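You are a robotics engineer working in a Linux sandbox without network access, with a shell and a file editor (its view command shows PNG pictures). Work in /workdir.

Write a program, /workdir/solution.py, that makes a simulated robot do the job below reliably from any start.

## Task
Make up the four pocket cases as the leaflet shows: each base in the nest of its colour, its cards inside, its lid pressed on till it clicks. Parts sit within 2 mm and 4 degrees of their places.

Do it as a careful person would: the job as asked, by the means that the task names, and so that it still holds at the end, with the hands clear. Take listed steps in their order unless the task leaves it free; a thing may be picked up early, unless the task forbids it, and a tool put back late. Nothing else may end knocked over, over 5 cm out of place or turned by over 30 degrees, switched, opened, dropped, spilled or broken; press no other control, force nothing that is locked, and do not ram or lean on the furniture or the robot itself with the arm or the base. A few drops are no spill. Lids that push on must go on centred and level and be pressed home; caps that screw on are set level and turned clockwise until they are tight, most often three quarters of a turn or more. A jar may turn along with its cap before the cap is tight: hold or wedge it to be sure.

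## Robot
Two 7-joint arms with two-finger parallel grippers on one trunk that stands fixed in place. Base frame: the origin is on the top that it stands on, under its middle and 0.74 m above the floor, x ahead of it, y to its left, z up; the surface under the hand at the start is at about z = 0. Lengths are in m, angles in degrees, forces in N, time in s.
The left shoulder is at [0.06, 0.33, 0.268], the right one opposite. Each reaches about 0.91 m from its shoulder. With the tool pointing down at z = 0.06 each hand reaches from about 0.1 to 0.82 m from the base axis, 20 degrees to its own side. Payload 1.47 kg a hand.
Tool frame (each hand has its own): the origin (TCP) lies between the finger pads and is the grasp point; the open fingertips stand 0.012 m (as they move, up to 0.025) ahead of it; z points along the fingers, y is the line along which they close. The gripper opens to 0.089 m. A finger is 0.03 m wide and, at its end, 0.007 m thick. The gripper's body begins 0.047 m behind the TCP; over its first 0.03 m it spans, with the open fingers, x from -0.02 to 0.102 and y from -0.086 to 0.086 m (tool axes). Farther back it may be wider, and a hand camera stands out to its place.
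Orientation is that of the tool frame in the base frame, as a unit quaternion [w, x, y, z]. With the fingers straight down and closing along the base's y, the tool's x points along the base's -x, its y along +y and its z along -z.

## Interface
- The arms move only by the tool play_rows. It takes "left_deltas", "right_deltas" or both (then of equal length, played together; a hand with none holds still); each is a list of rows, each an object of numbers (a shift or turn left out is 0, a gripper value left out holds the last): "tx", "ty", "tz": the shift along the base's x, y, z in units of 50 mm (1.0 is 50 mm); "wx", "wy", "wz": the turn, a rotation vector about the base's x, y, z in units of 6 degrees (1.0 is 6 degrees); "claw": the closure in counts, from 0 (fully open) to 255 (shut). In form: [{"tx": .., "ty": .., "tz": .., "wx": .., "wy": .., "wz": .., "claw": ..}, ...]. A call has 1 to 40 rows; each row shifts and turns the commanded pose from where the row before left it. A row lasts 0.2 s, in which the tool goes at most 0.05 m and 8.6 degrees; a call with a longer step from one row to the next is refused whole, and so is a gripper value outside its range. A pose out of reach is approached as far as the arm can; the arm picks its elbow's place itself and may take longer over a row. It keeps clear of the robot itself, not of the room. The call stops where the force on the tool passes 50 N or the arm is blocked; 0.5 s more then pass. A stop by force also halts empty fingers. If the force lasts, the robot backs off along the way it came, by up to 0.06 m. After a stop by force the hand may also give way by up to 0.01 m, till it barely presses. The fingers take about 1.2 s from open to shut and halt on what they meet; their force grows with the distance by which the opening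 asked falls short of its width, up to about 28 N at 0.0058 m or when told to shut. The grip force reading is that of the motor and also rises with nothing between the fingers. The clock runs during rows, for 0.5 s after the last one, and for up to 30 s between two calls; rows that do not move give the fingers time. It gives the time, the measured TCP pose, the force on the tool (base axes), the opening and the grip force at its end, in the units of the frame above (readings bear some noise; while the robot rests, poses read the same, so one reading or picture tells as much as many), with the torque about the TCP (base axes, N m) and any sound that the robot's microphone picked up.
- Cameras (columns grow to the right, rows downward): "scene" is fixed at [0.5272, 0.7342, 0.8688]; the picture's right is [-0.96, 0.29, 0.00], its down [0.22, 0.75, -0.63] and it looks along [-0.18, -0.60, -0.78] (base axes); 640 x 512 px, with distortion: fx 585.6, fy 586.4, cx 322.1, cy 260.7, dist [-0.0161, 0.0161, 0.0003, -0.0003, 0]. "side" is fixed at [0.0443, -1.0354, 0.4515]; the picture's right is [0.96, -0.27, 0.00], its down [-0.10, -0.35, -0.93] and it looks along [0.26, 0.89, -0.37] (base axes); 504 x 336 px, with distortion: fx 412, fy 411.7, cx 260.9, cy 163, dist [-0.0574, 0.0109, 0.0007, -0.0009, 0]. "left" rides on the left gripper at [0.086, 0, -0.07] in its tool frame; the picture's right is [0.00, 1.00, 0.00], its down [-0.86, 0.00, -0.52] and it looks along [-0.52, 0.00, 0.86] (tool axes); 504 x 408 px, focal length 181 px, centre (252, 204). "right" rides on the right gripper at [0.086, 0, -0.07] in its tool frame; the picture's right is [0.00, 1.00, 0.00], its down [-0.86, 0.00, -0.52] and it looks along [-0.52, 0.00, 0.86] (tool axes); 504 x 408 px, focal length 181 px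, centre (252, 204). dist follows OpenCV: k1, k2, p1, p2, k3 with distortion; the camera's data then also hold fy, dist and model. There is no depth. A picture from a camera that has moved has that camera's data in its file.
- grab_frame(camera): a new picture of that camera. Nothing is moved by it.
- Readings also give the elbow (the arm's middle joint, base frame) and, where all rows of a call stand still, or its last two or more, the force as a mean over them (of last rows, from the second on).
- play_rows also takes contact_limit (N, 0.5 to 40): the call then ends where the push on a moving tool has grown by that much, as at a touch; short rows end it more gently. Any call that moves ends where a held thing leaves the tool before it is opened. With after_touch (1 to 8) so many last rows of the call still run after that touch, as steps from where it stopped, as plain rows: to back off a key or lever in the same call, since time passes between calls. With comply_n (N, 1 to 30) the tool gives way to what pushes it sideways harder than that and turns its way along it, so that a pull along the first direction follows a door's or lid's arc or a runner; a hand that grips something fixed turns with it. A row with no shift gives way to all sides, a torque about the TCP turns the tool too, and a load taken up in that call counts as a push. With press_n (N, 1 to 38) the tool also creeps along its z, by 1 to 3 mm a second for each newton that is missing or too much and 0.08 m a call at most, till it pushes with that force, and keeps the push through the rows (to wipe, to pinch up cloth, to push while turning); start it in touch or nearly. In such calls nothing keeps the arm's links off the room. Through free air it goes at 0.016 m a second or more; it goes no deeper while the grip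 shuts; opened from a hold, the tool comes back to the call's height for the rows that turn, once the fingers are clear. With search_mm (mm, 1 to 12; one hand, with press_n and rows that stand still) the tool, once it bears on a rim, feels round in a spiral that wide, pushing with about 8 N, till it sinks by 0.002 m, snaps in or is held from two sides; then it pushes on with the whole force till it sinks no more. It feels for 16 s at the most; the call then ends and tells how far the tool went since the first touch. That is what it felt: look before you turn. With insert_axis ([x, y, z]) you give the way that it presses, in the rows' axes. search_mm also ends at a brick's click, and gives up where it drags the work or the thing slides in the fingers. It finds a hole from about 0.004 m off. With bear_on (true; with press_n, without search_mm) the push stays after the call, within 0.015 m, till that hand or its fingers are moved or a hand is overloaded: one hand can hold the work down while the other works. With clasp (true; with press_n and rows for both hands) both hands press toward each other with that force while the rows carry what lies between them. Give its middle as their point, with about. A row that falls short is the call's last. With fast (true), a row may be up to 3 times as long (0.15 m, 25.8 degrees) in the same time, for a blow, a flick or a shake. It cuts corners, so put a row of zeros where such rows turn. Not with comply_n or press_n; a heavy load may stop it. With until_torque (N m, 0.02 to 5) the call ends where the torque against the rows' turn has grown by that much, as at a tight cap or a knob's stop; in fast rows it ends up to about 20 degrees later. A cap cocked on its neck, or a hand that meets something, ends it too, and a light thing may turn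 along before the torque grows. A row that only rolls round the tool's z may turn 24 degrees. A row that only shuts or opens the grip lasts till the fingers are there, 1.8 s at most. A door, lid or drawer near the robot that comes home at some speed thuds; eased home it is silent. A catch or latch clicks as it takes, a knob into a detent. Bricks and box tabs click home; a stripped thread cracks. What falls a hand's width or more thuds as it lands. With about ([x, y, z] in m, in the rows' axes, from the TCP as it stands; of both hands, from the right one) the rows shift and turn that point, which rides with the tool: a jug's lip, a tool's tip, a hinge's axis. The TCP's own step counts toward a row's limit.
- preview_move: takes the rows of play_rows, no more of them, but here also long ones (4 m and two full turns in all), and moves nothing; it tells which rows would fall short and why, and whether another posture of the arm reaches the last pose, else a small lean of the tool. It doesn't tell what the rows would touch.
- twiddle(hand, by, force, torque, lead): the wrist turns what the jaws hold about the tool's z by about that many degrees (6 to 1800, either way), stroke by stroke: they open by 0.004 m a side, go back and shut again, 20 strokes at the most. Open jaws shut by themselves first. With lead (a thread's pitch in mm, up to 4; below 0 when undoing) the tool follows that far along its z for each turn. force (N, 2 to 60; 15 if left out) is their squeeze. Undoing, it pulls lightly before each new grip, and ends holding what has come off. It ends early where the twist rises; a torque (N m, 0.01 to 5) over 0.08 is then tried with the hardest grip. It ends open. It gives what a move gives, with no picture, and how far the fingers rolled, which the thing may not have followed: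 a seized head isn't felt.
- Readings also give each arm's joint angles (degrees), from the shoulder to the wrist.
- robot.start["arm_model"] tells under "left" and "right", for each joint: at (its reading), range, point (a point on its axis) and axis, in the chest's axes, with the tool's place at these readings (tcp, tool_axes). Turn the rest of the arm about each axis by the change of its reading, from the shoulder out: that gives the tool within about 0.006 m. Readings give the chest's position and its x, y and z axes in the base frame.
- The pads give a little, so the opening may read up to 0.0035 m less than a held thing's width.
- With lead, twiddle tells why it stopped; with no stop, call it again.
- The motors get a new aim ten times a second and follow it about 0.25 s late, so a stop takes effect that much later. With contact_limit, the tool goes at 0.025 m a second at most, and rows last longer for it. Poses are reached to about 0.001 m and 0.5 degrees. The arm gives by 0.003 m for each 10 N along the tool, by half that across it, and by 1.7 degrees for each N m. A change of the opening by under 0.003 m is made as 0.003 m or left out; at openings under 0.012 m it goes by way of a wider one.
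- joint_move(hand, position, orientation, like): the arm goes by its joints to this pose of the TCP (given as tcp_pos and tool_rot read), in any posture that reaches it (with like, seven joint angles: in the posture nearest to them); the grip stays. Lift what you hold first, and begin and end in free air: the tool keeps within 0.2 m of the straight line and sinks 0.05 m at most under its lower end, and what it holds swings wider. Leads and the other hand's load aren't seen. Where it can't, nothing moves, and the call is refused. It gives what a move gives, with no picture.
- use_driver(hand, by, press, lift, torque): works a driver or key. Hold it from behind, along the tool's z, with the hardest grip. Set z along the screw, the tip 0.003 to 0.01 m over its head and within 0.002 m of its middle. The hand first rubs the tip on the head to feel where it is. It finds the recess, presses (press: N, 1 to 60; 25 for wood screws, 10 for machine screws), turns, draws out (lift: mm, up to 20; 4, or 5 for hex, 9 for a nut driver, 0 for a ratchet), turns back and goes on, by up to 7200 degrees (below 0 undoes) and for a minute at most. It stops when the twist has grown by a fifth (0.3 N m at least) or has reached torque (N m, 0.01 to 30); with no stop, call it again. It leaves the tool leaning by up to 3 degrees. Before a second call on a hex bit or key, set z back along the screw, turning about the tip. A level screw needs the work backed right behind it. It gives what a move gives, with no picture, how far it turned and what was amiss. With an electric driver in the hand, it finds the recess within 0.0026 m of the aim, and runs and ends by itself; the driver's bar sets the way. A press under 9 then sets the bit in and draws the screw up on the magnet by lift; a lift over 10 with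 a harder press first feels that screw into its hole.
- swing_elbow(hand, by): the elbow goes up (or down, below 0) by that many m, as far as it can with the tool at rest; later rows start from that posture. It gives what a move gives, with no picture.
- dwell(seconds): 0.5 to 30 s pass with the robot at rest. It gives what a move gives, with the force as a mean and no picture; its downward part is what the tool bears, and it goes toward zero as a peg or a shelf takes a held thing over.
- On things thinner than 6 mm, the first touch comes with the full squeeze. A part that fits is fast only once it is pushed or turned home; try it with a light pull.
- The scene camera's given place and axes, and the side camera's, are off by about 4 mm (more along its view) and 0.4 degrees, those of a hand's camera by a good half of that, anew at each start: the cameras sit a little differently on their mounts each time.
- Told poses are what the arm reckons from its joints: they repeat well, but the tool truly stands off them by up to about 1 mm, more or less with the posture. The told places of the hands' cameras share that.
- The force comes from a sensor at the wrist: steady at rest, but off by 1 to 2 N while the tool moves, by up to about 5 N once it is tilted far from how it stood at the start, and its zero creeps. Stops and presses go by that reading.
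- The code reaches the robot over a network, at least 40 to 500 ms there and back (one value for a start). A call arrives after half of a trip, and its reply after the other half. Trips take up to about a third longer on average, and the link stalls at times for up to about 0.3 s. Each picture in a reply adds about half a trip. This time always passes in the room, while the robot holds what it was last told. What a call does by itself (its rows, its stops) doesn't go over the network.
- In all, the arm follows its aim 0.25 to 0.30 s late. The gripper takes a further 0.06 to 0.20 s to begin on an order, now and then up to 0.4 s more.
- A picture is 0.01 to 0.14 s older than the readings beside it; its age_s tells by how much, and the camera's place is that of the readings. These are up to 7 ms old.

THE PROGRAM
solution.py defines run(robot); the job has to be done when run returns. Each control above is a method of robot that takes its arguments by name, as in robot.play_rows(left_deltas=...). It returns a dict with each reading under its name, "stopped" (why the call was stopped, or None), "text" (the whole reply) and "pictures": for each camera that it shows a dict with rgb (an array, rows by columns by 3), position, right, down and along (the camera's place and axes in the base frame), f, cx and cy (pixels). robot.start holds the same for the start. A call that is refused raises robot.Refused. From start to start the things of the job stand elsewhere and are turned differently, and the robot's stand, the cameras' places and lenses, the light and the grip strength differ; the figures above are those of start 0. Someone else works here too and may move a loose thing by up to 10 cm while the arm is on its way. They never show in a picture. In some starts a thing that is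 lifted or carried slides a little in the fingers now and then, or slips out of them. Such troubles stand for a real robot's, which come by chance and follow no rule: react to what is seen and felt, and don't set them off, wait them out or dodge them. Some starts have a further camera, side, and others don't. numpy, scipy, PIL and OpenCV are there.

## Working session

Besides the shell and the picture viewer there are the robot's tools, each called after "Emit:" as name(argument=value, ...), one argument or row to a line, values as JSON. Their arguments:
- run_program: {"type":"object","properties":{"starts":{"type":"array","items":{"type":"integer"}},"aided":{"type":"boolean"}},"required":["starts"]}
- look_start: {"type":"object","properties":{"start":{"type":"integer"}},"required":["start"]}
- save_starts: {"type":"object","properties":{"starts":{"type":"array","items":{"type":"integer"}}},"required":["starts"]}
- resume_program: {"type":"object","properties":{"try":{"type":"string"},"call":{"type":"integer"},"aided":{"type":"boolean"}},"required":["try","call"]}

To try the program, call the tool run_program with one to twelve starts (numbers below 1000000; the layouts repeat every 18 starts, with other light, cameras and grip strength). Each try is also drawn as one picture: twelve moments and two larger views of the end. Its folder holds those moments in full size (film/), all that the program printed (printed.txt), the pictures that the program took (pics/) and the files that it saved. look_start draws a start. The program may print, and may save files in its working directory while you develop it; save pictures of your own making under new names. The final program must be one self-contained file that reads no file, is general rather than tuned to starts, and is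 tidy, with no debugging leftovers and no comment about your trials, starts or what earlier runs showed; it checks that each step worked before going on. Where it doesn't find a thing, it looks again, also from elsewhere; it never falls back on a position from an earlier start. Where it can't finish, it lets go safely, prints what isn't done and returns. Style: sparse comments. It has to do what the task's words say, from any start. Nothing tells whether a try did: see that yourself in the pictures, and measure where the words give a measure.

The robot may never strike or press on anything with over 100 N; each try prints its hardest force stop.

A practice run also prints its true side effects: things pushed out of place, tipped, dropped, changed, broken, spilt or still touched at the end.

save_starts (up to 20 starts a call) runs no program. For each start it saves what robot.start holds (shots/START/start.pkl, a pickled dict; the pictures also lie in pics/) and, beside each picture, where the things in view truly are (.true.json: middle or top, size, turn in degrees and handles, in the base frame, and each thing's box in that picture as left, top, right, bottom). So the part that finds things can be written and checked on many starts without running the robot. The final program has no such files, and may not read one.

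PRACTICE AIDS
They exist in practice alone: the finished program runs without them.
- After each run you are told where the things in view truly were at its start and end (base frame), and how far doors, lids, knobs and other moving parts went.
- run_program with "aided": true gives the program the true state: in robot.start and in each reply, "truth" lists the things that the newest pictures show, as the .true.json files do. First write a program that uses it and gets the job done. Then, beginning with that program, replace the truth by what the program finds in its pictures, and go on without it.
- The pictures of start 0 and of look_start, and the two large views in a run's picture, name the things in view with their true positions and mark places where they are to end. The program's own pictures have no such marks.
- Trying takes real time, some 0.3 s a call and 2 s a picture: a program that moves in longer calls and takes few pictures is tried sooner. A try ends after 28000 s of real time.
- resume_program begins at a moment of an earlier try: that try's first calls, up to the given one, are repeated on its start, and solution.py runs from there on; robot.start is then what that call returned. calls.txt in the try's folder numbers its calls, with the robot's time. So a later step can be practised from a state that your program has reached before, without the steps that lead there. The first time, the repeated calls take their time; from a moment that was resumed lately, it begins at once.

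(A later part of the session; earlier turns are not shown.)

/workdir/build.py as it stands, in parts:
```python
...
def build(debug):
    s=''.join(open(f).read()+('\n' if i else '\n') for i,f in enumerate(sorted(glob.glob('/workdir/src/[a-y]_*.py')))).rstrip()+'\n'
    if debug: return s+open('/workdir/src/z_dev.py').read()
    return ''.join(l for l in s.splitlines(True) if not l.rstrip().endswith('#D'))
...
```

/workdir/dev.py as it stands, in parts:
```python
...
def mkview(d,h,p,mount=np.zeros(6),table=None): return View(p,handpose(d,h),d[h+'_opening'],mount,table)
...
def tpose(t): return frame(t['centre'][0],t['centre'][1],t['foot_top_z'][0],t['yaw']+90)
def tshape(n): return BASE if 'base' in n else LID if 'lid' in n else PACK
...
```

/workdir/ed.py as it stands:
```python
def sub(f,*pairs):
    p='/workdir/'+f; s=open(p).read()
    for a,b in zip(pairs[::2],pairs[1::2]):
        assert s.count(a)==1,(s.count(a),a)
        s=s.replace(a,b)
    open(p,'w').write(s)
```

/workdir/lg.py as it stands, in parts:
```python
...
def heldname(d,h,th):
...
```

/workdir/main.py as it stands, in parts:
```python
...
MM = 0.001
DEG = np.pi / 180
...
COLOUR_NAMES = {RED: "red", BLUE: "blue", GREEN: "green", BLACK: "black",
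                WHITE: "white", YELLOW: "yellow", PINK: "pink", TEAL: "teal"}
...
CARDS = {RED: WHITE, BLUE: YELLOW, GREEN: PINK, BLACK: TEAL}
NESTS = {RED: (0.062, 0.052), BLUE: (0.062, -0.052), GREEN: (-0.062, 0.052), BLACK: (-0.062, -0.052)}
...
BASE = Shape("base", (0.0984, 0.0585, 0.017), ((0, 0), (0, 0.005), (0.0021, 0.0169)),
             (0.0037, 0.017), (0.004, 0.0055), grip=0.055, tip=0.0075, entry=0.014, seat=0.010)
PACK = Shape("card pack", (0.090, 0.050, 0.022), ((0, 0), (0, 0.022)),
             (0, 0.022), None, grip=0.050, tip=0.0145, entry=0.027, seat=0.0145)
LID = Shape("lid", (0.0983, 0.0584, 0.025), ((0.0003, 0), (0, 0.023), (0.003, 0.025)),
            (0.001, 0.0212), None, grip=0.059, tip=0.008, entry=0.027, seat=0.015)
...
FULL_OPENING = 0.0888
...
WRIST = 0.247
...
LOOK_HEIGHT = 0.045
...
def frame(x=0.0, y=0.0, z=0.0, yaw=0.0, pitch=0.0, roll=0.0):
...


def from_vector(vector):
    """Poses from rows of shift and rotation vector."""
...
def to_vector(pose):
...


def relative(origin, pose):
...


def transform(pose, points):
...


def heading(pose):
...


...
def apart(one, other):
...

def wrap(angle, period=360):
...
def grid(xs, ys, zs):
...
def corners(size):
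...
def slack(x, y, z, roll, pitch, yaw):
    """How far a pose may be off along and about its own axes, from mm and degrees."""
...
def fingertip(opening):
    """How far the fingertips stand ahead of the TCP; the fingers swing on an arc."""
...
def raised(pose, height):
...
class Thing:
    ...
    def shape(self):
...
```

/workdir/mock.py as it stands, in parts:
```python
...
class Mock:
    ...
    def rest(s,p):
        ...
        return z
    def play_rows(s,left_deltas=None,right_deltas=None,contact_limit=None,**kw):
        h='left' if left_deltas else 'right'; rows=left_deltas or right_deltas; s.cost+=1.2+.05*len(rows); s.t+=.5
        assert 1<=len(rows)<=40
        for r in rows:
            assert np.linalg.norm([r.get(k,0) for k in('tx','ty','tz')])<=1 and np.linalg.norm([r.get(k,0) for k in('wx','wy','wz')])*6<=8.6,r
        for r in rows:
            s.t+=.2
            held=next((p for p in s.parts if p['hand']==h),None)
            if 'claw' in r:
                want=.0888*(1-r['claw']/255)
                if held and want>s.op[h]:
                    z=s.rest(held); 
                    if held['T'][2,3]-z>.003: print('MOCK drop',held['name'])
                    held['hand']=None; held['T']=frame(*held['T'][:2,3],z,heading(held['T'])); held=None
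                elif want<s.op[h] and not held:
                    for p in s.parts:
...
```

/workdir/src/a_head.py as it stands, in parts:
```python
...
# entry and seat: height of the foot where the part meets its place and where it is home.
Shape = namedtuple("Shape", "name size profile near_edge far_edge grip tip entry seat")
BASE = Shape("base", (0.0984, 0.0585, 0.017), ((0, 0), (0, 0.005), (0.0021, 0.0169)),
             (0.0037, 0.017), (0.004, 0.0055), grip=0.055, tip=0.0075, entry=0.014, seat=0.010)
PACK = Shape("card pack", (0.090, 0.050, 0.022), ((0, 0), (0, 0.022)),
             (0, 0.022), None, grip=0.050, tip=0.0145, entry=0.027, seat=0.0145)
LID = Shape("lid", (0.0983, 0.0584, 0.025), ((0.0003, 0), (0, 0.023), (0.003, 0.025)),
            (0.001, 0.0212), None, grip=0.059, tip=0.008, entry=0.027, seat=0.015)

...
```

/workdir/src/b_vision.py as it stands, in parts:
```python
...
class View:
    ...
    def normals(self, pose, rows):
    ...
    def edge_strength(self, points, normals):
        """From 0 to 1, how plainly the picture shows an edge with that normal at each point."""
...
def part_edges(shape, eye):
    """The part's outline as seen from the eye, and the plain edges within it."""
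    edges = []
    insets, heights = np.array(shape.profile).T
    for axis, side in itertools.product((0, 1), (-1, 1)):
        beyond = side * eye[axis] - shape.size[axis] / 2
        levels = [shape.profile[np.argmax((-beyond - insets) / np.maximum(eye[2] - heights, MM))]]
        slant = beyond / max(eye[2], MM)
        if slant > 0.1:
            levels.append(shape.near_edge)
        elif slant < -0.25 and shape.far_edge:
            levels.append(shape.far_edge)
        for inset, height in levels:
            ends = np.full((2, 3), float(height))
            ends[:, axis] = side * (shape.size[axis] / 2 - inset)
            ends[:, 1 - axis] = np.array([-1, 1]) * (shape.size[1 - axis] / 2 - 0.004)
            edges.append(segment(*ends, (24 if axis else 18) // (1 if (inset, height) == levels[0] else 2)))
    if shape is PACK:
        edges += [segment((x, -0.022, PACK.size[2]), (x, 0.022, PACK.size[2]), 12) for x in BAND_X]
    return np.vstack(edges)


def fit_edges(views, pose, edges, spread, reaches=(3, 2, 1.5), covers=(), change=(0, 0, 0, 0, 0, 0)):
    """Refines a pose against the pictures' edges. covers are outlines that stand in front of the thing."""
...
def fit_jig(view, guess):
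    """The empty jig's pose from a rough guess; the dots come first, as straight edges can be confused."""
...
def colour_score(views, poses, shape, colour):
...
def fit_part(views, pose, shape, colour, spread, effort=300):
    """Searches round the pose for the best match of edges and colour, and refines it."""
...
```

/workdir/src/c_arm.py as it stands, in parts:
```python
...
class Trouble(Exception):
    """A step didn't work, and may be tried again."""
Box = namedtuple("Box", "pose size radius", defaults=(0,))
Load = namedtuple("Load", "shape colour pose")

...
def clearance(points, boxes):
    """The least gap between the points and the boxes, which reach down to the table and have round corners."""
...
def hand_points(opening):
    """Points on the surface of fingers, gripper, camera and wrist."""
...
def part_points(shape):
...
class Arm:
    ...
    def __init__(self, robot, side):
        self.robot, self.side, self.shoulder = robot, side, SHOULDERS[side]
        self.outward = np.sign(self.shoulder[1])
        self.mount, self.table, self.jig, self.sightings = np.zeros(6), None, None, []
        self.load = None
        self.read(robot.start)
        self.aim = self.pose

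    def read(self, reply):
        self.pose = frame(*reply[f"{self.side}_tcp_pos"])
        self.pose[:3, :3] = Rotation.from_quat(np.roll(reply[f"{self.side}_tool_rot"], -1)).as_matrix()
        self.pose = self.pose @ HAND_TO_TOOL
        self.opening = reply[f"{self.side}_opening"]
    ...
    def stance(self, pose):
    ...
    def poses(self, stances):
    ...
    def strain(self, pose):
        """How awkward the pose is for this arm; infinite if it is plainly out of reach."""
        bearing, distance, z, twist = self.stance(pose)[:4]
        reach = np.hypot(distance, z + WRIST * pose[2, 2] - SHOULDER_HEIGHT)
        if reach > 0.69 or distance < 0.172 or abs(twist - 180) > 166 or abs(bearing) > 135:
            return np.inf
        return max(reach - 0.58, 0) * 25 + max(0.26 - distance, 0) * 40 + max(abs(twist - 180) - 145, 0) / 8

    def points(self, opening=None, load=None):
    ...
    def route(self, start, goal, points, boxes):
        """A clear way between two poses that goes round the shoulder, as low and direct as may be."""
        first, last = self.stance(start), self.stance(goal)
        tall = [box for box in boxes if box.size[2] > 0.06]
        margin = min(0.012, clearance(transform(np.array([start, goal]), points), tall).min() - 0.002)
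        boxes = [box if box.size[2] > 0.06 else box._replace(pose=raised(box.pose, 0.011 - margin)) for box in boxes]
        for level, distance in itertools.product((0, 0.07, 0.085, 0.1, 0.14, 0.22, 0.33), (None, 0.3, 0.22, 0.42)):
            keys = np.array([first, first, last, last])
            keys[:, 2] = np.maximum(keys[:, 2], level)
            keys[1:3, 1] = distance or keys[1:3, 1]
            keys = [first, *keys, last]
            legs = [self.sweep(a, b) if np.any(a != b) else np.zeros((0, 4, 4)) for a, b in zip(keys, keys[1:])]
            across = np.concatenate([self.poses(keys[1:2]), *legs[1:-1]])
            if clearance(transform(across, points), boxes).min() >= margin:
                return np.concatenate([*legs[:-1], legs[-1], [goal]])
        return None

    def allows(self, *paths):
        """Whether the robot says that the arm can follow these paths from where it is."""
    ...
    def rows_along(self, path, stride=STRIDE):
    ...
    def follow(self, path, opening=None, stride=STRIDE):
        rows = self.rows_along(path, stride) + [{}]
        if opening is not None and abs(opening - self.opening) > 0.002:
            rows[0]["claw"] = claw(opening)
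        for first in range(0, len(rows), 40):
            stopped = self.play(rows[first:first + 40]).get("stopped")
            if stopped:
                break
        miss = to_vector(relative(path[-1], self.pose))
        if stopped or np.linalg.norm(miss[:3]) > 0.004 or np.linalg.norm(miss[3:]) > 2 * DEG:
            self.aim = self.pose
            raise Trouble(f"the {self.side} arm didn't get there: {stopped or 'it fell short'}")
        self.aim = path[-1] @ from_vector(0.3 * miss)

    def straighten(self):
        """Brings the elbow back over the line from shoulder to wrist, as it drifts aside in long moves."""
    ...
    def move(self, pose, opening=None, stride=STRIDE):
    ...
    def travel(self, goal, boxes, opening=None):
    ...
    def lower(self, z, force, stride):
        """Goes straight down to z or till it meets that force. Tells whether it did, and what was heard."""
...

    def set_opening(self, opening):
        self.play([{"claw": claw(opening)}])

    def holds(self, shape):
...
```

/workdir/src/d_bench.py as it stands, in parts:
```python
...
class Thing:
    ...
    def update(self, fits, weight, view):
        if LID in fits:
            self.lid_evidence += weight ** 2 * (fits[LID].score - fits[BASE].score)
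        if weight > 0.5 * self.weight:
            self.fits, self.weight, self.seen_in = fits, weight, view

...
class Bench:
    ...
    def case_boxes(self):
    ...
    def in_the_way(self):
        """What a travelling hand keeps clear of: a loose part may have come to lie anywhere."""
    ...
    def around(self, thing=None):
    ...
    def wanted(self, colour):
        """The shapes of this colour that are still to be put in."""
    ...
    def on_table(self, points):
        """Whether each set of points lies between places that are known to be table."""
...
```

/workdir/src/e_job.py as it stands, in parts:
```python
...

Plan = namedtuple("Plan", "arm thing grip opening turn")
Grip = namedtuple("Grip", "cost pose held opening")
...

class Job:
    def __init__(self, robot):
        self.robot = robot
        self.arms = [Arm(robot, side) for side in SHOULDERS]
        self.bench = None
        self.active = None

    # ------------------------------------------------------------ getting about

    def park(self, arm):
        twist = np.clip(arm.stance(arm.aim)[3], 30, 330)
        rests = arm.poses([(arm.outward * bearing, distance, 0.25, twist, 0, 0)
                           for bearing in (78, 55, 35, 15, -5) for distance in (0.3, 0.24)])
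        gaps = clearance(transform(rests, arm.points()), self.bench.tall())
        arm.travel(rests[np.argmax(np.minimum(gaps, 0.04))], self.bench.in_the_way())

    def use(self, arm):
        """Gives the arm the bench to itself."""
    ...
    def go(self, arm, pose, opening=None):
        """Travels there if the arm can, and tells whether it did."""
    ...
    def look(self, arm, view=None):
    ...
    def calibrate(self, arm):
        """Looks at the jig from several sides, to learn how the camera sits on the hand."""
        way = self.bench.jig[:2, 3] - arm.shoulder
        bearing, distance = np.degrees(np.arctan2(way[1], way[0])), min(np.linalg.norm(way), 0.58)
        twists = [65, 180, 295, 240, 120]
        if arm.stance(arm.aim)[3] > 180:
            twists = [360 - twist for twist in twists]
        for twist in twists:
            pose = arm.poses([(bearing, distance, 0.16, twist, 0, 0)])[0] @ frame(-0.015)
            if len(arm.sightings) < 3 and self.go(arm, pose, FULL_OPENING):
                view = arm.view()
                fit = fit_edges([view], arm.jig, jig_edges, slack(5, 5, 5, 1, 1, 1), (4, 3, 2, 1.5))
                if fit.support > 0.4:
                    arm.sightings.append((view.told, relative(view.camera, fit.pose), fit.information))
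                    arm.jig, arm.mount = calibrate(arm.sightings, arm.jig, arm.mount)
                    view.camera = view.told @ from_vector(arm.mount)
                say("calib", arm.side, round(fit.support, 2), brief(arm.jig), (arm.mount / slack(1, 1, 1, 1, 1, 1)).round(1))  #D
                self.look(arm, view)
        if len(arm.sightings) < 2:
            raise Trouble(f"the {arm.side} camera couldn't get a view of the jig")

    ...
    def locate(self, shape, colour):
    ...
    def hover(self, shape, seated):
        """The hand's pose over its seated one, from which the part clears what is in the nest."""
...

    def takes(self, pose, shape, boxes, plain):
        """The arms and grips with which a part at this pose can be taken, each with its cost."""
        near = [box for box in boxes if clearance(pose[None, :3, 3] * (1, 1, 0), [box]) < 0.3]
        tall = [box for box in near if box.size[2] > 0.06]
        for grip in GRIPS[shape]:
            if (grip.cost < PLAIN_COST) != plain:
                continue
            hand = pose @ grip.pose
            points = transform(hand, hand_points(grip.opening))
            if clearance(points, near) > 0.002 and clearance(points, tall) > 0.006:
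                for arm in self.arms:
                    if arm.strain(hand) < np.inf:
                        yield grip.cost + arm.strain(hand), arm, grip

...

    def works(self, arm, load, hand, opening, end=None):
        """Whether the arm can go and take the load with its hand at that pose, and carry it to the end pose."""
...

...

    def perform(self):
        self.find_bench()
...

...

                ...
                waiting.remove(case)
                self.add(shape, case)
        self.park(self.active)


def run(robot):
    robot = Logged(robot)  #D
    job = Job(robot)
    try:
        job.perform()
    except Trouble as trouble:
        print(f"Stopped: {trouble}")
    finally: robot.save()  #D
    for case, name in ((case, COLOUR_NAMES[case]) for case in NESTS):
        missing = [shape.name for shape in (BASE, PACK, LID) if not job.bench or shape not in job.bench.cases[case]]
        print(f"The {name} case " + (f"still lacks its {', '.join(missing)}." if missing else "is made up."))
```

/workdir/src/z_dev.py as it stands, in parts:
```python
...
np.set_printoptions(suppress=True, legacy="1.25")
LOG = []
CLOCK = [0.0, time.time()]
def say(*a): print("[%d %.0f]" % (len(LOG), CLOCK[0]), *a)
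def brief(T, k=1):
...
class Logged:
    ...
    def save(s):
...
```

```bash
cd /workdir; python3 - <<'E'
from ed import sub
sub('src/a_head.py','name size profile near_edge far_edge grip','name size profile near_edges far_edges grip',
'''((0, 0), (0, 0.005), (0.0021, 0.0169)),
             (0.0037, 0.017), (0.004, 0.0055), grip''','''((0.0002, 0), (0.0002, 0.005), (0.0019, 0.0163)),
             ((0.0018, 0.0166), (0.0039, 0.017)), ((0.004, 0.0055),), grip''',
'(0, 0.022), None, grip','((0, 0.022),), (), grip',
'''((0.0003, 0), (0, 0.023), (0.003, 0.025)),
            (0.001, 0.0212), None,''','''((0.0003, 0), (0, 0.023), (0.0026, 0.025)),
            ((0.0008, 0.0225),), (),''')
sub('src/b_vision.py','''        if slant > 0.1:
            levels.append(shape.near_edge)
        elif slant < -0.25 and shape.far_edge:
            levels.append(shape.far_edge)
''','''        levels += shape.near_edges if slant > 0.1 else shape.far_edges if slant < -0.25 else ()
''')
E
OMP_NUM_THREADS=1 python3 th3.py
```

```text
base 35 in hand [ 0.02 -0.01] [0.56 0.18] look [-0.26  0.57] [0.63 0.78] diff 0.28 0.48
[ 0.1  0.3  0.3  0.1  0.5 -0.3 -0.5  0.2 -0.   1.  -0.   0.4  0.   0.3
  0.4  0.4  0.3 -0.6 -0.6 -0.8 -0.6 -0.2  0.4 -2.2  0.6  0.6  0.1  0.8
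 -0.5 -0.4  0.1  0.3  0.3 -0.2 -0.1]
[ 0.   0.5  0.1  0.1  0.5 -0.1 -0.3  0.5 -0.4 -0.5 -0.4  0.4 -0.2 -0.
 -0.3  0.8  0.9 -0.7 -0.1 -0.7 -0.8 -0.6 -0.7 -2.7  0.2 -0.2  0.2 -0.4
 -1.1 -0.7 -0.7 -0.8 -0.  -0.1 -0.8]
card pack 9 in hand [-0.01 -0.03] [0.54 0.07] look [-0.01  0.04] [0.81 0.27] diff 0.0 0.36
lid 16 in hand [ 0.19 -0.08] [0.64 0.13] look [-0.22  0.01] [0.67 0.54] diff 0.41 0.51
```

```bash
cd /workdir; cat > th5.py <<'E'
from th3 import *
def score(v,pose,poses,sh,c):
    r=part_edges(sh,relative(pose,v.camera)[:3,3]); return v.edge_strength(transform(poses,r[:,:3]),v.normals(pose,r)).mean(1)+.3*colour_score([v],poses,sh,c)
for sh in (BASE,PACK,LID):
    out=[]
    for s,n,a,p,b,(J,m) in G:
        if tshape(n) is not sh or heldname(b[1],b[2],b[4])!=n: continue
        h=a[2]; c=CN[n.split()[0]]; v=mkview(a[1],h,a[3],m); T=tpose(a[4][n]); R=relative(v.hand,T); E=v.hand@frame(R[0,3],0,R[2,3]); E=frame(*E[:2,3],0,heading(E))
        f=fit_part([v],E,sh,c,slack(1,.5,.3,.1,.1,.5)); held=relative(v.hand,f.pose)
        w=mkview(b[1],h,b[3],m); P=w.hand@held
        g=fit_part([w],P,sh,c,slack(3,.3,3,.2,3,.3)); d=to_vector(relative(P,g.pose))/slack(1,1,1,1,1,1)
        k=fit_part([w],P,sh,c,slack(.3,.2,.3,.1,.2,.2),40)
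        zs=np.arange(-14,3.1,.5); sc=score(w,P,np.array([raised(P,z*MM) for z in zs]),sh,c)
        k2=fit_part([w],raised(P,.003),sh,c,slack(.3,.2,.3,.1,.2,.2),40)
        out.append('%d %-5s free %4.1f %4.1f %4.1f gain %.2f sup %.2f/%.2f z %4.1f | off3 gain %.2f sup %.2f'%(s,n[:5],d[0],d[2],d[4],g.score-k.score,k.support,f.support,zs[sc.argmax()],g.score-k2.score,k2.support))
    print(sh.name); print('\n'.join(out[::2] if sh is BASE else out))
E
OMP_NUM_THREADS=1 python3 th5.py
```

```text
base
12 black free -3.6 -0.6 -4.5 gain 0.07 sup 0.63/0.74 z -1.0 | off3 gain 0.30 sup 0.28
12 black free -4.9  0.9 -3.5 gain 0.02 sup 0.56/0.64 z -1.0 | off3 gain 0.23 sup 0.26
12 red p free  0.1  0.0 -0.2 gain 0.01 sup 0.75/0.69 z -1.0 | off3 gain 0.18 sup 0.49
12 red p free -0.2 -0.5  1.0 gain 0.03 sup 0.76/0.74 z -1.0 | off3 gain 0.23 sup 0.50
12 green free  2.4 -3.0 -2.0 gain 0.07 sup 0.81/0.85 z -1.0 | off3 gain 0.31 sup 0.37
1 red p free  2.4 -2.0 -0.3 gain 0.03 sup 0.63/0.69 z -1.5 | off3 gain 0.21 sup 0.40
1 blue  free  2.8 -3.5 -1.6 gain 0.02 sup 0.62/0.52 z -1.0 | off3 gain 0.13 sup 0.31
1 green free  3.4 -2.8 -0.2 gain 0.07 sup 0.56/0.60 z -2.0 | off3 gain 0.26 sup 0.21
2 black free  2.1 -1.2  0.3 gain 0.08 sup 0.47/0.67 z -1.5 | off3 gain 0.22 sup 0.37
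2 green free  3.6 -2.8 -0.4 gain 0.03 sup 0.67/0.71 z -0.5 | off3 gain 0.20 sup 0.28
3 black free -3.8 -0.8 -4.4 gain 0.11 sup 0.65/0.70 z -1.0 | off3 gain 0.35 sup 0.29
3 black free -4.4  0.2 -3.6 gain 0.08 sup 0.61/0.72 z -1.0 | off3 gain 0.27 sup 0.28
3 blue  free  3.3 -3.6 -2.1 gain 0.03 sup 0.65/0.59 z -0.5 | off3 gain 0.12 sup 0.54
3 blue  free  3.8 -3.9 -2.5 gain 0.02 sup 0.64/0.57 z -0.5 | off3 gain 0.10 sup 0.58
3 green free  2.8 -2.8 -1.7 gain 0.08 sup 0.70/0.78 z -1.0 | off3 gain 0.27 sup 0.37
3 green free  2.7 -2.3 -0.4 gain 0.03 sup 0.65/0.69 z -0.5 | off3 gain 0.25 sup 0.27
3 green free  2.5 -2.0 -0.4 gain 0.03 sup 0.61/0.73 z -1.0 | off3 gain 0.27 sup 0.20
3 green free  3.0 -2.7 -0.8 gain 0.05 sup 0.61/0.69 z -1.0 | off3 gain 0.24 sup 0.24
card pack
12 teal  free -0.3  0.2  0.1 gain 0.00 sup 0.97/0.97 z  0.0 | off3 gain 0.23 sup 0.26
12 pink  free -0.5  0.5  0.3 gain -0.01 sup 0.81/0.75 z  0.0 | off3 gain 0.03 sup 0.33
12 yello free -0.2  0.2  0.2 gain 0.00 sup 0.80/0.76 z  0.5 | off3 gain 0.13 sup 0.30
12 white free -0.2  0.2  0.2 gain -0.00 sup 0.77/0.82 z  0.5 | off3 gain 0.01 sup 0.32
1 teal  free -0.2  0.1  0.1 gain -0.00 sup 0.74/0.68 z  0.0 | off3 gain 0.05 sup 0.33
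1 white free -0.4  0.3  0.4 gain -0.00 sup 0.75/0.74 z  0.5 | off3 gain 0.07 sup 0.28
1 yello free -0.5  0.2  0.5 gain -0.00 sup 0.71/0.76 z -0.5 | off3 gain 0.12 sup 0.33
3 teal  free -0.3  0.7 -0.0 gain -0.00 sup 0.67/0.70 z  0.0 | off3 gain 0.04 sup 0.31
3 white free -0.6  0.7  0.3 gain -0.00 sup 0.72/0.72 z  0.0 | off3 gain 0.05 sup 0.39
lid
12 blue  free -0.3  0.3  0.3 gain 0.01 sup 0.82/0.79 z -0.5 | off3 gain 0.20 sup 0.30
12 green free -0.4  0.4  0.6 gain -0.01 sup 0.80/0.69 z  0.0 | off3 gain 0.18 sup 0.27
12 black free -0.2  0.1 -0.3 gain -0.01 sup 0.80/0.78 z -0.5 | off3 gain 0.19 sup 0.19
1 red p free  0.3 -0.6  0.3 gain 0.00 sup 0.59/0.71 z  0.0 | off3 gain 0.21 sup 0.25
1 black free  0.1 -0.4  0.1 gain 0.01 sup 0.79/0.76 z -1.0 | off3 gain 0.20 sup 0.15
1 blue  free -0.2 -6.0 -0.2 gain 0.35 sup 0.00/0.81 z -6.5 | off3 gain 0.37 sup 0.18
1 blue  free  0.5 -0.1 -0.5 gain 0.03 sup 0.68/0.59 z  1.5 | off3 gain 0.16 sup 0.20
3 red p free -0.1 -0.0  0.3 gain 0.00 sup 0.85/0.58 z -0.5 | off3 gain 0.15 sup 0.35
3 red p free -0.3 -0.0  0.4 gain 0.01 sup 0.78/0.73 z -1.0 | off3 gain 0.18 sup 0.37
3 red p free -0.4  0.6  0.3 gain -0.01 sup 0.75/0.54 z  0.0 | off3 gain 0.20 sup 0.22
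3 red p free -0.4  0.2  0.4 gain 0.00 sup 0.81/0.66 z -0.5 | off3 gain 0.18 sup 0.20
3 red p free -0.5  0.2  0.5 gain 0.00 sup 0.82/0.57 z -0.5 | off3 gain 0.18 sup 0.31
3 red p free -0.7  0.4  0.5 gain 0.00 sup 0.76/0.53 z -0.5 | off3 gain 0.19 sup 0.26
3 red p free -0.4  0.3  0.5 gain 0.01 sup 0.79/0.61 z -0.5 | off3 gain 0.20 sup 0.18
3 black free -0.5  0.4  0.1 gain -0.00 sup 0.76/0.77 z -0.5 | off3 gain 0.26 sup 0.14
3 black free -0.4  0.4  0.4 gain 0.00 sup 0.76/0.59 z -0.5 | off3 gain 0.26 sup 0.13
```

```bash
cd /workdir; python3 - <<'E'
from ed import sub
sub('src/b_vision.py','shape.far_edges if slant < -0.25','shape.far_edges if slant < -0.4')
sub('src/c_arm.py','Load = namedtuple("Load", "shape colour pose")','Load = namedtuple("Load", "shape colour pose support origin", defaults=(0, None))',
'''        if reach > 0.69 or distance < 0.172 or abs(twist - 180) > 166 or abs(bearing) > 135:
            return np.inf
        return max(reach - 0.58, 0) * 25 + max(0.26 - distance, 0) * 40 + max(abs(twist - 180) - 145, 0) / 8
''','''        across = np.linalg.norm(pose[:2, 3] + WRIST * pose[:2, 2] - self.shoulder * (1, -1))
        if reach > 0.69 or distance < 0.178 or across < 0.12 or abs(twist - 180) > 166 or abs(bearing) > 135:
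            return np.inf
        cramp = max(0.26 - min(distance, across), 0)
        return max(reach - 0.56, 0) * 25 + cramp * 40 + max(abs(twist - 180) - 145, 0) / 8
''',
'raised(box.pose, 0.011 - margin)','raised(box.pose, 0.016 - margin)',
'(0, 0.07, 0.085, 0.1, 0.14, 0.22, 0.33)','(0, 0.075, 0.09, 0.105, 0.14, 0.22, 0.33)',
'''        rows = self.rows_along(path, stride) + [{}]
        if opening''','''        start, rows = self.aim, self.rows_along(path, stride) + [{}]
        if opening''',
'''            self.aim = self.pose
            raise Trouble(f"the {self.side} arm didn't''','''            self.aim = self.pose
            if not self.load or self.holds(self.load.shape):
                passed = np.argmin(np.linalg.norm(path - self.pose, axis=(1, 2)))
                self.play(self.rows_along([*path[:passed][::-1], start])[:39] + [{}])
                self.aim = self.pose
            raise Trouble(f"the {self.side} arm didn't''',
'''    def set_opening(self, opening):''','''    def feel_in(self):
        """Feels round under light pressure for the place where the load sinks in."""
        reply = self.play([{}] * 5, press_n=9, search_mm=4)
        say("  search:", reply["text"][:420])  #D
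        self.aim = self.pose
        return str(reply.get("heard") or "")

    def set_opening(self, opening):''')
sub('src/d_bench.py','''        if weight > 0.5 * self.weight:
''','''        if weight > min(0.5 * self.weight, 1.5):
            for shape in {BASE, LID} & set(self.fits or ()):
                if abs(wrap(heading(fits[shape].pose) - heading(self.fits[shape].pose))) > 90:
                    fits[shape] = fits[shape]._replace(pose=fits[shape].pose @ frame(yaw=180))
''')
s=open('src/e_job.py').read()
a=s.index('Plan = namedtuple'); b=s.index('class Job:')
s=s[:a]+'''Grip = namedtuple("Grip", "cost plain pose held width")
Way = namedtuple("Way", "cost arm grip opening turn", defaults=(None,))


def grips(shape):
    """Ways to take a part: the hand's pose on it, its pose in the shut hand, and the width to straddle."""
    found = []
    for flip, shift, lean, twist in itertools.product(
            (0, 180), (0, -11, 11, -22, 22, -33, 33), (0, -15, 15, 30, 45), (0, -10, 10, -20, 20)):
        tip = max(shape.tip if lean == 0 else 0.0075, 0.003 + 0.015 * abs(np.sin(lean * DEG)))
        pose, square = (frame(shift * MM, 0, tip, yaw, lean) @ frame(z=fingertip(shape.grip))
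                        for yaw in (flip + twist, flip))
        width = shape.size[1] / np.cos(twist * DEG) + 0.03 * abs(np.tan(twist * DEG))
        cost = (shift / 11) ** 2 + abs(lean) / 5 + abs(twist) / 2
        found.append(Grip(cost, lean == twist == 0 and abs(shift) < 12, pose, np.linalg.inv(square), width))
    return found


def has_room(hand, opening, boxes, gap):
    points = transform(hand, hand_points(opening))
    tall = [box for box in boxes if box.size[2] > 0.06]
    return clearance(points, boxes) > gap and clearance(points, tall) > gap + 0.004


GRIPS = {shape: grips(shape) for shape in (BASE, PACK, LID)}


'''+s[b:]
a=s.index('    def takes('); b=s.index('    def works(')
s=s[:a]+'''    def takes(self, pose, grips, boxes):
        """The ways in which a part at this pose can be taken."""
        near = [box for box in boxes if clearance(pose[None, :3, 3] * (1, 1, 0), [box]) < 0.3]
        for grip in grips:
            hand = pose @ grip.pose
            play = next((play for play in (0.016, 0.01, 0.006) if has_room(hand, grip.width + play, near, 0.0025)), 0)
            for arm in self.arms:
                if play and arm.strain(hand) < np.inf:
                    yield Way(grip.cost + (0.016 - play) * 250 + arm.strain(hand), arm, grip, grip.width + play)

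    def direct_ways(self, pose, shape, case, boxes):
        """The ways to bring a part from this pose straight to its seat."""
        for way in self.takes(pose, [grip for grip in GRIPS[shape] if grip.plain], boxes):
            arm, hand = way.arm, pose @ way.grip.pose
            for turn in (0,) if shape is PACK else (0, 180):
                seated = self.seat(arm, shape, case, turn) @ way.grip.pose
                if arm.strain(seated) < np.inf and has_room(seated, shape.grip + 0.012, self.bench.tall(), 0.004):
                    swing = abs(arm.stance(seated)[3] - arm.stance(hand)[3])
                    yield way._replace(cost=way.cost + arm.strain(seated) / 2 + swing / 200, turn=turn)

    def free_spots(self, arm, load, near, case, boxes):
        """Hand poses, well apart, that set the load down on clear table from where it can go to its seat."""
        shape, shunned = load.shape, list(self.awkward)
        spots = self.bench.ground[clearance(self.bench.ground[:, None] * (1, 1, 0), boxes) > 0.05]
        vectors = grid(range(len(spots)), [0], np.arange(0, 360, 30) * DEG)
        vectors = np.c_[spots[vectors[:, 0].astype(int), :2], np.zeros((len(vectors), 3)), vectors[:, 2]]
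        turns = np.abs(wrap(vectors[:, 5] / DEG - heading(near)))
        order = np.argsort(np.linalg.norm(vectors[:, :2] - near[:2, 3], axis=1) + turns / 1500)
        outline, fingers = part_points(shape), hand_points(min(shape.grip + 0.03, FULL_OPENING))
        for pose in from_vector(vectors[order]):
            hand = pose @ np.linalg.inv(load.pose)
            if any(apart(pose, other) < 0.05 for other in shunned) or arm.strain(hand) > 2.5:
                continue
            points = np.vstack([transform(pose, outline), transform(hand, fingers)])
            if (self.bench.on_table(points[:len(outline)]) and clearance(points, boxes) > 0.015
                    and (case is None or any(way.cost < 2 for way in self.direct_ways(pose, shape, case, boxes)))):
                shunned.append(pose)
                yield hand

    def plan(self, thing, shape, case):
        """How to take the part next: for its seat if that can be done, or else to set it down elsewhere."""
        pose, boxes = thing.fits[shape].pose, self.bench.around(thing)

        def cost(way):
            arm, hand = way.arm, pose @ way.grip.pose
            trip = abs(arm.stance(hand)[3] - arm.stance(arm.aim)[3]) / 150
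            is_there = arm is self.active and self.is_over(arm, hand)
            return way.cost + trip + (arm is not self.active) - 2 * is_there

        def in_turn(ways, count):
            """The best few ways of each arm, the better arm's first."""
            ways = sorted(ways, key=cost)
            for arm in dict.fromkeys(way.arm for way in ways):
                yield from [way for way in ways if way.arm is arm][:count]

        for way in in_turn(self.direct_ways(pose, shape, case, boxes), 6):
            seated = self.seat(way.arm, shape, case, way.turn) @ way.grip.pose
            if self.works(way, Load(shape, thing.colour, way.grip.held), pose, seated):
                return way
        self.awkward.append(pose)
        for way in in_turn(self.takes(pose, GRIPS[shape], boxes), 16):
            load = Load(shape, thing.colour, way.grip.held)
            if self.works(way, load, pose):
                spots = itertools.islice(self.free_spots(way.arm, load, pose, case, boxes), 2)
                if any(self.works(way, load, pose, spot) for spot in spots):
                    return way
        raise Trouble("neither hand can take it")

'''+s[b:]
a=s.index('    def works('); b=s.index('    def perform(')
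s=s[:a]+'''    def works(self, way, load, pose, end=None):
        """Whether the arm can go and take the load from that pose, and carry it till the hand is at the end pose."""
        arm, hand, boxes = way.arm, pose @ way.grip.pose, self.bench.in_the_way()
        self.use(arm)
        paths = [arm.route(arm.aim, raised(hand, LOOK_HEIGHT), arm.points(way.opening), boxes), hand[None]]
        if end is not None:
            paths += [arm.route(hand, raised(end, 0.03), arm.points(load.shape.grip, load), boxes), end[None]]
        return all(path is not None for path in paths) and arm.allows(*paths)

    @staticmethod
    def is_over(arm, hand):
        offset = to_vector(relative(raised(hand, LOOK_HEIGHT), arm.aim))
        return np.linalg.norm(offset[:3]) < 0.02 and np.linalg.norm(offset[3:]) < 12 * DEG

    # ------------------------------------------------------------ handling

    def approach(self, shape, colour, case):
        """Brings a hand over the part, until a look from there agrees with the plan."""
        way = view = None
        for looks in range(7):
            thing = self.locate(shape, colour)
            pose = thing.fits[shape].pose
            if way and thing.seen_in is view and (way.turn is not None or looks > 1):
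                hand = pose @ way.grip.pose
                if self.is_over(way.arm, hand) and has_room(hand, way.opening, self.bench.around(thing), 0.0012):
                    return thing, way, hand
            way = self.plan(thing, shape, case)
            say("plan", way.arm.side, brief(pose), "grip", brief(way.grip.pose, 1000), round(way.opening, 3), "turn", way.turn, "ev %.1f w %.1f" % (thing.lid_evidence, thing.weight), way.arm.stance(pose @ way.grip.pose)[[0, 1, 3]].round(2))  #D
            way.arm.travel(raised(pose @ way.grip.pose, LOOK_HEIGHT), self.bench.in_the_way(), way.opening)
            view = self.look(way.arm)
        raise Trouble("it couldn't be approached")

    def take(self, shape, colour, case):
        thing, (_, arm, grip, opening, turn), hand = self.approach(shape, colour, case)
        arm.move(raised(hand, shape.size[2] + 0.004 - transform(hand, hand_points(opening))[:, 2].min()), opening)
        if abs(arm.opening - opening) > 0.003:
            arm.set_opening(opening)
        touched, _ = arm.lower(hand[2, 3], 4, 0.004)
        if touched and arm.pose[2, 3] > hand[2, 3] + 0.002:
            raise Trouble("the fingers met something on the way down")
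        arm.set_opening(0)
        if shape is not PACK and len(self.bench.wanted(colour)) == 2 and arm.opening > LID.grip - 0.002:
            thing.lid_evidence = 1000
        if not arm.holds(shape) or thing.lid_evidence == 1000 and shape is BASE:
            raise Trouble("the fingers didn't shut on it")
        view = arm.view()
        expected = view.hand @ grip.held
        expected = frame(*expected[:2, 3], 0, heading(expected))
        fit = fit_part([view], expected, shape, colour, slack(1.5, 0.5, 0.3, 0.1, 0.1, 0.5))
        arm.load = Load(shape, colour, relative(view.hand, fit.pose), fit.support, hand)
        say("  in hand %.4f" % arm.opening, brief(relative(grip.held, arm.load.pose), 1000), "sup %.2f sc %.2f" % (fit.support, fit.score))  #D
        self.bench.things.remove(thing)
        return arm, turn

    def release(self, arm):
        """Opens the fingers a little and draws the hand straight up."""
        arm.set_opening(min(arm.opening + 0.012, FULL_OPENING))
        arm.load = None
        arm.move(raised(arm.aim, LOOK_HEIGHT))
        arm.straighten()

    def set_down(self, arm, case):
        """Puts the load on clear table, or else back where it was taken."""
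        load = arm.load
        spots = (itertools.islice(self.free_spots(arm, load, arm.pose @ load.pose, aim, self.bench.around()), 6)
                 for aim in (case, None))
        for spot in itertools.chain(itertools.chain.from_iterable(spots), [load.origin]):
            if not self.go(arm, raised(spot, LOOK_HEIGHT)):
                continue
            self.look(arm)
            points = transform(spot, arm.points(load.shape.grip + 0.012))
            if spot is not load.origin and clearance(points, self.bench.around()) < 0.004:
                continue
            arm.lower(spot[2, 3] - 0.003, 3, 0.003)
            say("  set down", brief(arm.pose @ load.pose))  #D
            if arm.pose[2, 3] < spot[2, 3] + 0.015:
                self.release(arm)
                self.look(arm)
                return
            arm.move(raised(spot, LOOK_HEIGHT))
        raise Trouble("there is no clear place to put it down")

    def line_up(self, arm, case, turn):
        """The hand's pose that seats the load, from one picture of both the load and the jig."""
        load, view = arm.load, arm.view()
        fit = fit_part([view], view.hand @ load.pose, load.shape, load.colour, slack(0.3, 0.2, 0.3, 0.1, 0.2, 0.2), 40)
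        covers = [transform(fit.pose, corners(load.shape.size)), *map(box_corners, self.bench.case_boxes())]
        jig = fit_edges([view], arm.jig, jig_edges, slack(1.5, 1.5, 0.7, 0.15, 0.15, 0.3), (3, 2, 1.5), covers)
        say("  hover jig", brief(relative(arm.jig, jig.pose), 1000), "sup %.2f part sup %.2f" % (jig.support, fit.support))  #D
        if fit.support < min(0.6 * load.support, 0.42):
            raise Trouble("it has shifted in the fingers")
        seat = frame(*jig.pose[:2, 3], 0, heading(jig.pose)) @ relative(arm.jig, self.seat(arm, load.shape, case, turn))
        return seat @ np.linalg.inv(load.pose)

    def put_in(self, arm, case, turn):
        shape, held = arm.load.shape, arm.load.pose
        arm.travel(self.hover(shape, self.seat(arm, shape, case, turn) @ np.linalg.inv(held)), self.bench.in_the_way())
        seated = self.line_up(arm, case, turn)
        if JITTER: seated = frame(*np.random.default_rng(len(LOG)).normal(size=2) * JITTER) @ seated  #D
        home = seated[2, 3] + (0.003 if shape is LID else 0.0013)
        arm.move(self.hover(shape, seated))
        _, heard = arm.lower(seated[2, 3] - 0.003, 3.5, 0.002)
        say("  down", brief(relative(seated, arm.pose), 1000))  #D
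        if arm.pose[2, 3] > home and arm.holds(shape):
            heard += arm.feel_in()
            say("  felt", brief(relative(seated, arm.pose), 1000))  #D
        if not arm.holds(shape):
            raise Trouble("it slipped out of the fingers")
        if arm.pose[2, 3] > home:
            arm.move(raised(arm.aim, self.hover(shape, seated)[2, 3] - arm.aim[2, 3]))
            raise Trouble("it didn't go in")
        placed = arm.pose @ held
        self.release(arm)
        self.bench.cases[case].append(shape)
        self.look(arm)
        if shape is LID and ("snap" in heard or self.press(arm, placed)):
            self.shut.add(case)

    def press(self, arm, lid):
        """Presses on the lid's top with the shut fingers, and tells whether it clicked."""
        yaw = heading(lid) + 180 * (abs(wrap(heading(lid) - heading(arm.aim))) > 90)
        arm.set_opening(0)
        for along, force in ((0, 32), (0, 38), (0.022, 32), (-0.022, 32)):
            top = frame(*lid[:2, 3], LID.seat + LID.size[2] + fingertip(0), yaw) @ frame(along)
            arm.move(raised(top, 0.008))
            _, heard = arm.lower(top[2, 3] - 0.018, force, 0.002)
            say("  pressed", brief(relative(top, arm.pose), 1000), heard)  #D
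            arm.move(raised(top, 0.025))
            if "snap" in heard:
                return True
        return False

    def recover(self, arm, case):
        if arm.load and arm.holds(arm.load.shape):
            self.set_down(arm, case)
            return
        arm.load = None
        if arm.aim[2, 3] < 0.06:
            self.release(arm)
        self.look(arm)

    def add(self, shape, case):
        colour = CARDS[case] if shape is PACK else case
        for _ in range(8):
            say("==", shape.name, COLOUR_NAMES[case])  #D
            try:
                if self.active.load or self.active.aim[2, 3] < 0.06:
                    self.recover(self.active, case)
                if shape in self.bench.cases[case]:
                    return
                arm, turn = self.take(shape, colour, case)
                if turn is None:
                    self.set_down(arm, case)
                else:
                    self.put_in(arm, case, turn)
                    return
            except Trouble as trouble:
                print(f"{COLOUR_NAMES[colour]} {shape.name}: {trouble}")
        self.let_go(self.active)

    def let_go(self, arm):
        """Empties the hand: on clear table if it can, or else on whatever is under it."""
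        try:
            self.recover(arm, None)
        except Trouble:
            if arm.load:
                arm.lower(0.02, 3, 0.003)
                self.release(arm)

'''+s[b:]
open('src/e_job.py','w').write(s)
sub('src/e_job.py','''        self.active = None
''','''        self.active = None
        self.awkward = []
        self.shut = set()
''','''        rests = arm.poses([(arm.outward * bearing, distance, 0.25, twist, 0, 0)
                           for bearing in (78, 55, 35, 15, -5) for distance in (0.3, 0.24)])''',
'''        rests = arm.poses([(arm.outward * bearing, distance, 0.15, twist, 0, 0)
                           for bearing in (78, 55, 35, 15, -5) for distance in (0.42, 0.35, 0.28)])''',
'''    def park(self, arm):
''','''    def park(self, arm):
        """Swings the arm aside, far enough out that its elbow doesn't lean toward the other arm."""
''',
'''                fit = fit_edges([view], arm.jig, jig_edges, slack(5, 5, 5, 1, 1, 1), (4, 3, 2, 1.5))
                if fit.support > 0.4:''','''                fit = fit_jig(view, arm.jig)
                if fit.support > 0.5:''',
'''                self.add(shape, case)
        self.park(self.active)
''','''                self.add(shape, case)

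    def finish(self):
        if self.bench and self.active:
            self.let_go(self.active)
            self.park(self.active)

    def report(self):
        for case in NESTS:
            inside = self.bench.cases[case] if self.bench else []
            missing = [shape.name for shape in (BASE, PACK, LID) if shape not in inside]
            state = "is made up" if case in self.shut else "has its lid on, but no click was heard"
            print(f"The {COLOUR_NAMES[case]} case {'still lacks its ' + ', '.join(missing) if missing else state}.")
''')
s=open('src/e_job.py').read()
s=s[:s.index('def run(robot)')]+'''def run(robot):
    robot = Logged(robot)  #D
    job = Job(robot)
    for step in (job.perform, job.finish):
        try:
            step()
        except Trouble as trouble:
            print(f"Stopped: {trouble}")
        except Exception: robot.save(); raise  #D
    robot.save()  #D
    job.report()
'''
open('src/e_job.py','w').write(s)
sub('src/z_dev.py','LOG = []','LOG = []\nJITTER = 0')
sub('mock.py',"    def play_rows(s,left_deltas=None,right_deltas=None,contact_limit=None,**kw):\n","""    def play_rows(s,left_deltas=None,right_deltas=None,contact_limit=None,**kw):
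        if 'search_mm' in kw:
            h='left' if left_deltas else 'right'; p=next(p for p in s.parts if p['hand']==h); T0=s.T[h]
            for d in sorted(grid(np.arange(-4,4.1,.5),np.arange(-4,4.1,.5),[0])*MM,key=np.linalg.norm):
                T=frame(*d)@T0; p['T']=T@p['rel']; z=s.rest(p)
                if z<p['T'][2,3]-.002: s.T[h]=raised(T,z-p['T'][2,3]); break
            p['T']=s.T[h]@p['rel']; return s.reply()
""")
E
(OMP_NUM_THREADS=1 python3 mock.py 0 2 4 6 8 10 12 14 16 > /tmp/m1.txt & sleep 3; OMP_NUM_THREADS=1 python3 mock.py 1 3 5 7 9 11 13 15 17 > /tmp/m2.txt; wait); cat /tmp/m1.txt /tmp/m2.txt
```

```text
layout 0 bad [] hits 0 calls 229 est 362s robot 264s cpu 30s looks 4 relocs 0
layout 2 bad [] hits 0 calls 235 est 377s robot 293s cpu 27s looks 2 relocs 1
layout 4 bad [] hits 0 calls 215 est 343s robot 257s cpu 16s looks 0 relocs 0
layout 6 bad [] hits 0 calls 209 est 336s robot 256s cpu 15s looks 0 relocs 0
layout 8 bad [] hits 0 calls 238 est 383s robot 302s cpu 19s looks 2 relocs 1
layout 10 bad [] hits 0 calls 213 est 343s robot 262s cpu 16s looks 2 relocs 0
layout 12 bad [] hits 0 calls 215 est 345s robot 262s cpu 17s looks 1 relocs 0
layout 14 bad [] hits 0 calls 251 est 396s robot 292s cpu 27s looks 1 relocs 2
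layout 16 bad [] hits 0 calls 213 est 346s robot 275s cpu 20s looks 1 relocs 0
layout 1 bad [] hits 0 calls 250 est 393s robot 283s cpu 29s looks 1 relocs 2
layout 3 bad [] hits 0 calls 254 est 402s robot 298s cpu 28s looks 1 relocs 2
layout 5 bad [] hits 0 calls 229 est 363s robot 266s cpu 18s looks 1 relocs 1
layout 7 bad [] hits 0 calls 254 est 404s robot 306s cpu 22s looks 1 relocs 2
layout 9 bad [] hits 0 calls 211 est 337s robot 250s cpu 14s looks 1 relocs 0
layout 11 bad [] hits 0 calls 276 est 430s robot 311s cpu 23s looks 0 relocs 3
layout 13 bad [] hits 0 calls 239 est 376s robot 268s cpu 22s looks 3 relocs 1
layout 15 bad [] hits 0 calls 254 est 401s robot 294s cpu 27s looks 2 relocs 2
    pink card pack: neither hand can take it
    pink card pack: neither hand can take it
    pink card pack: neither hand can take it
    pink card pack: neither hand can take it
    pink card pack: neither hand can take it
    pink card pack: neither hand can take it
    pink card pack: neither hand can take it
    pink card pack: neither hand can take it
layout 17 bad ['pink card pack', 'green pocket case lid'] hits 0 calls 226 est 361s robot 281s cpu 30s looks 2 relocs 8
```

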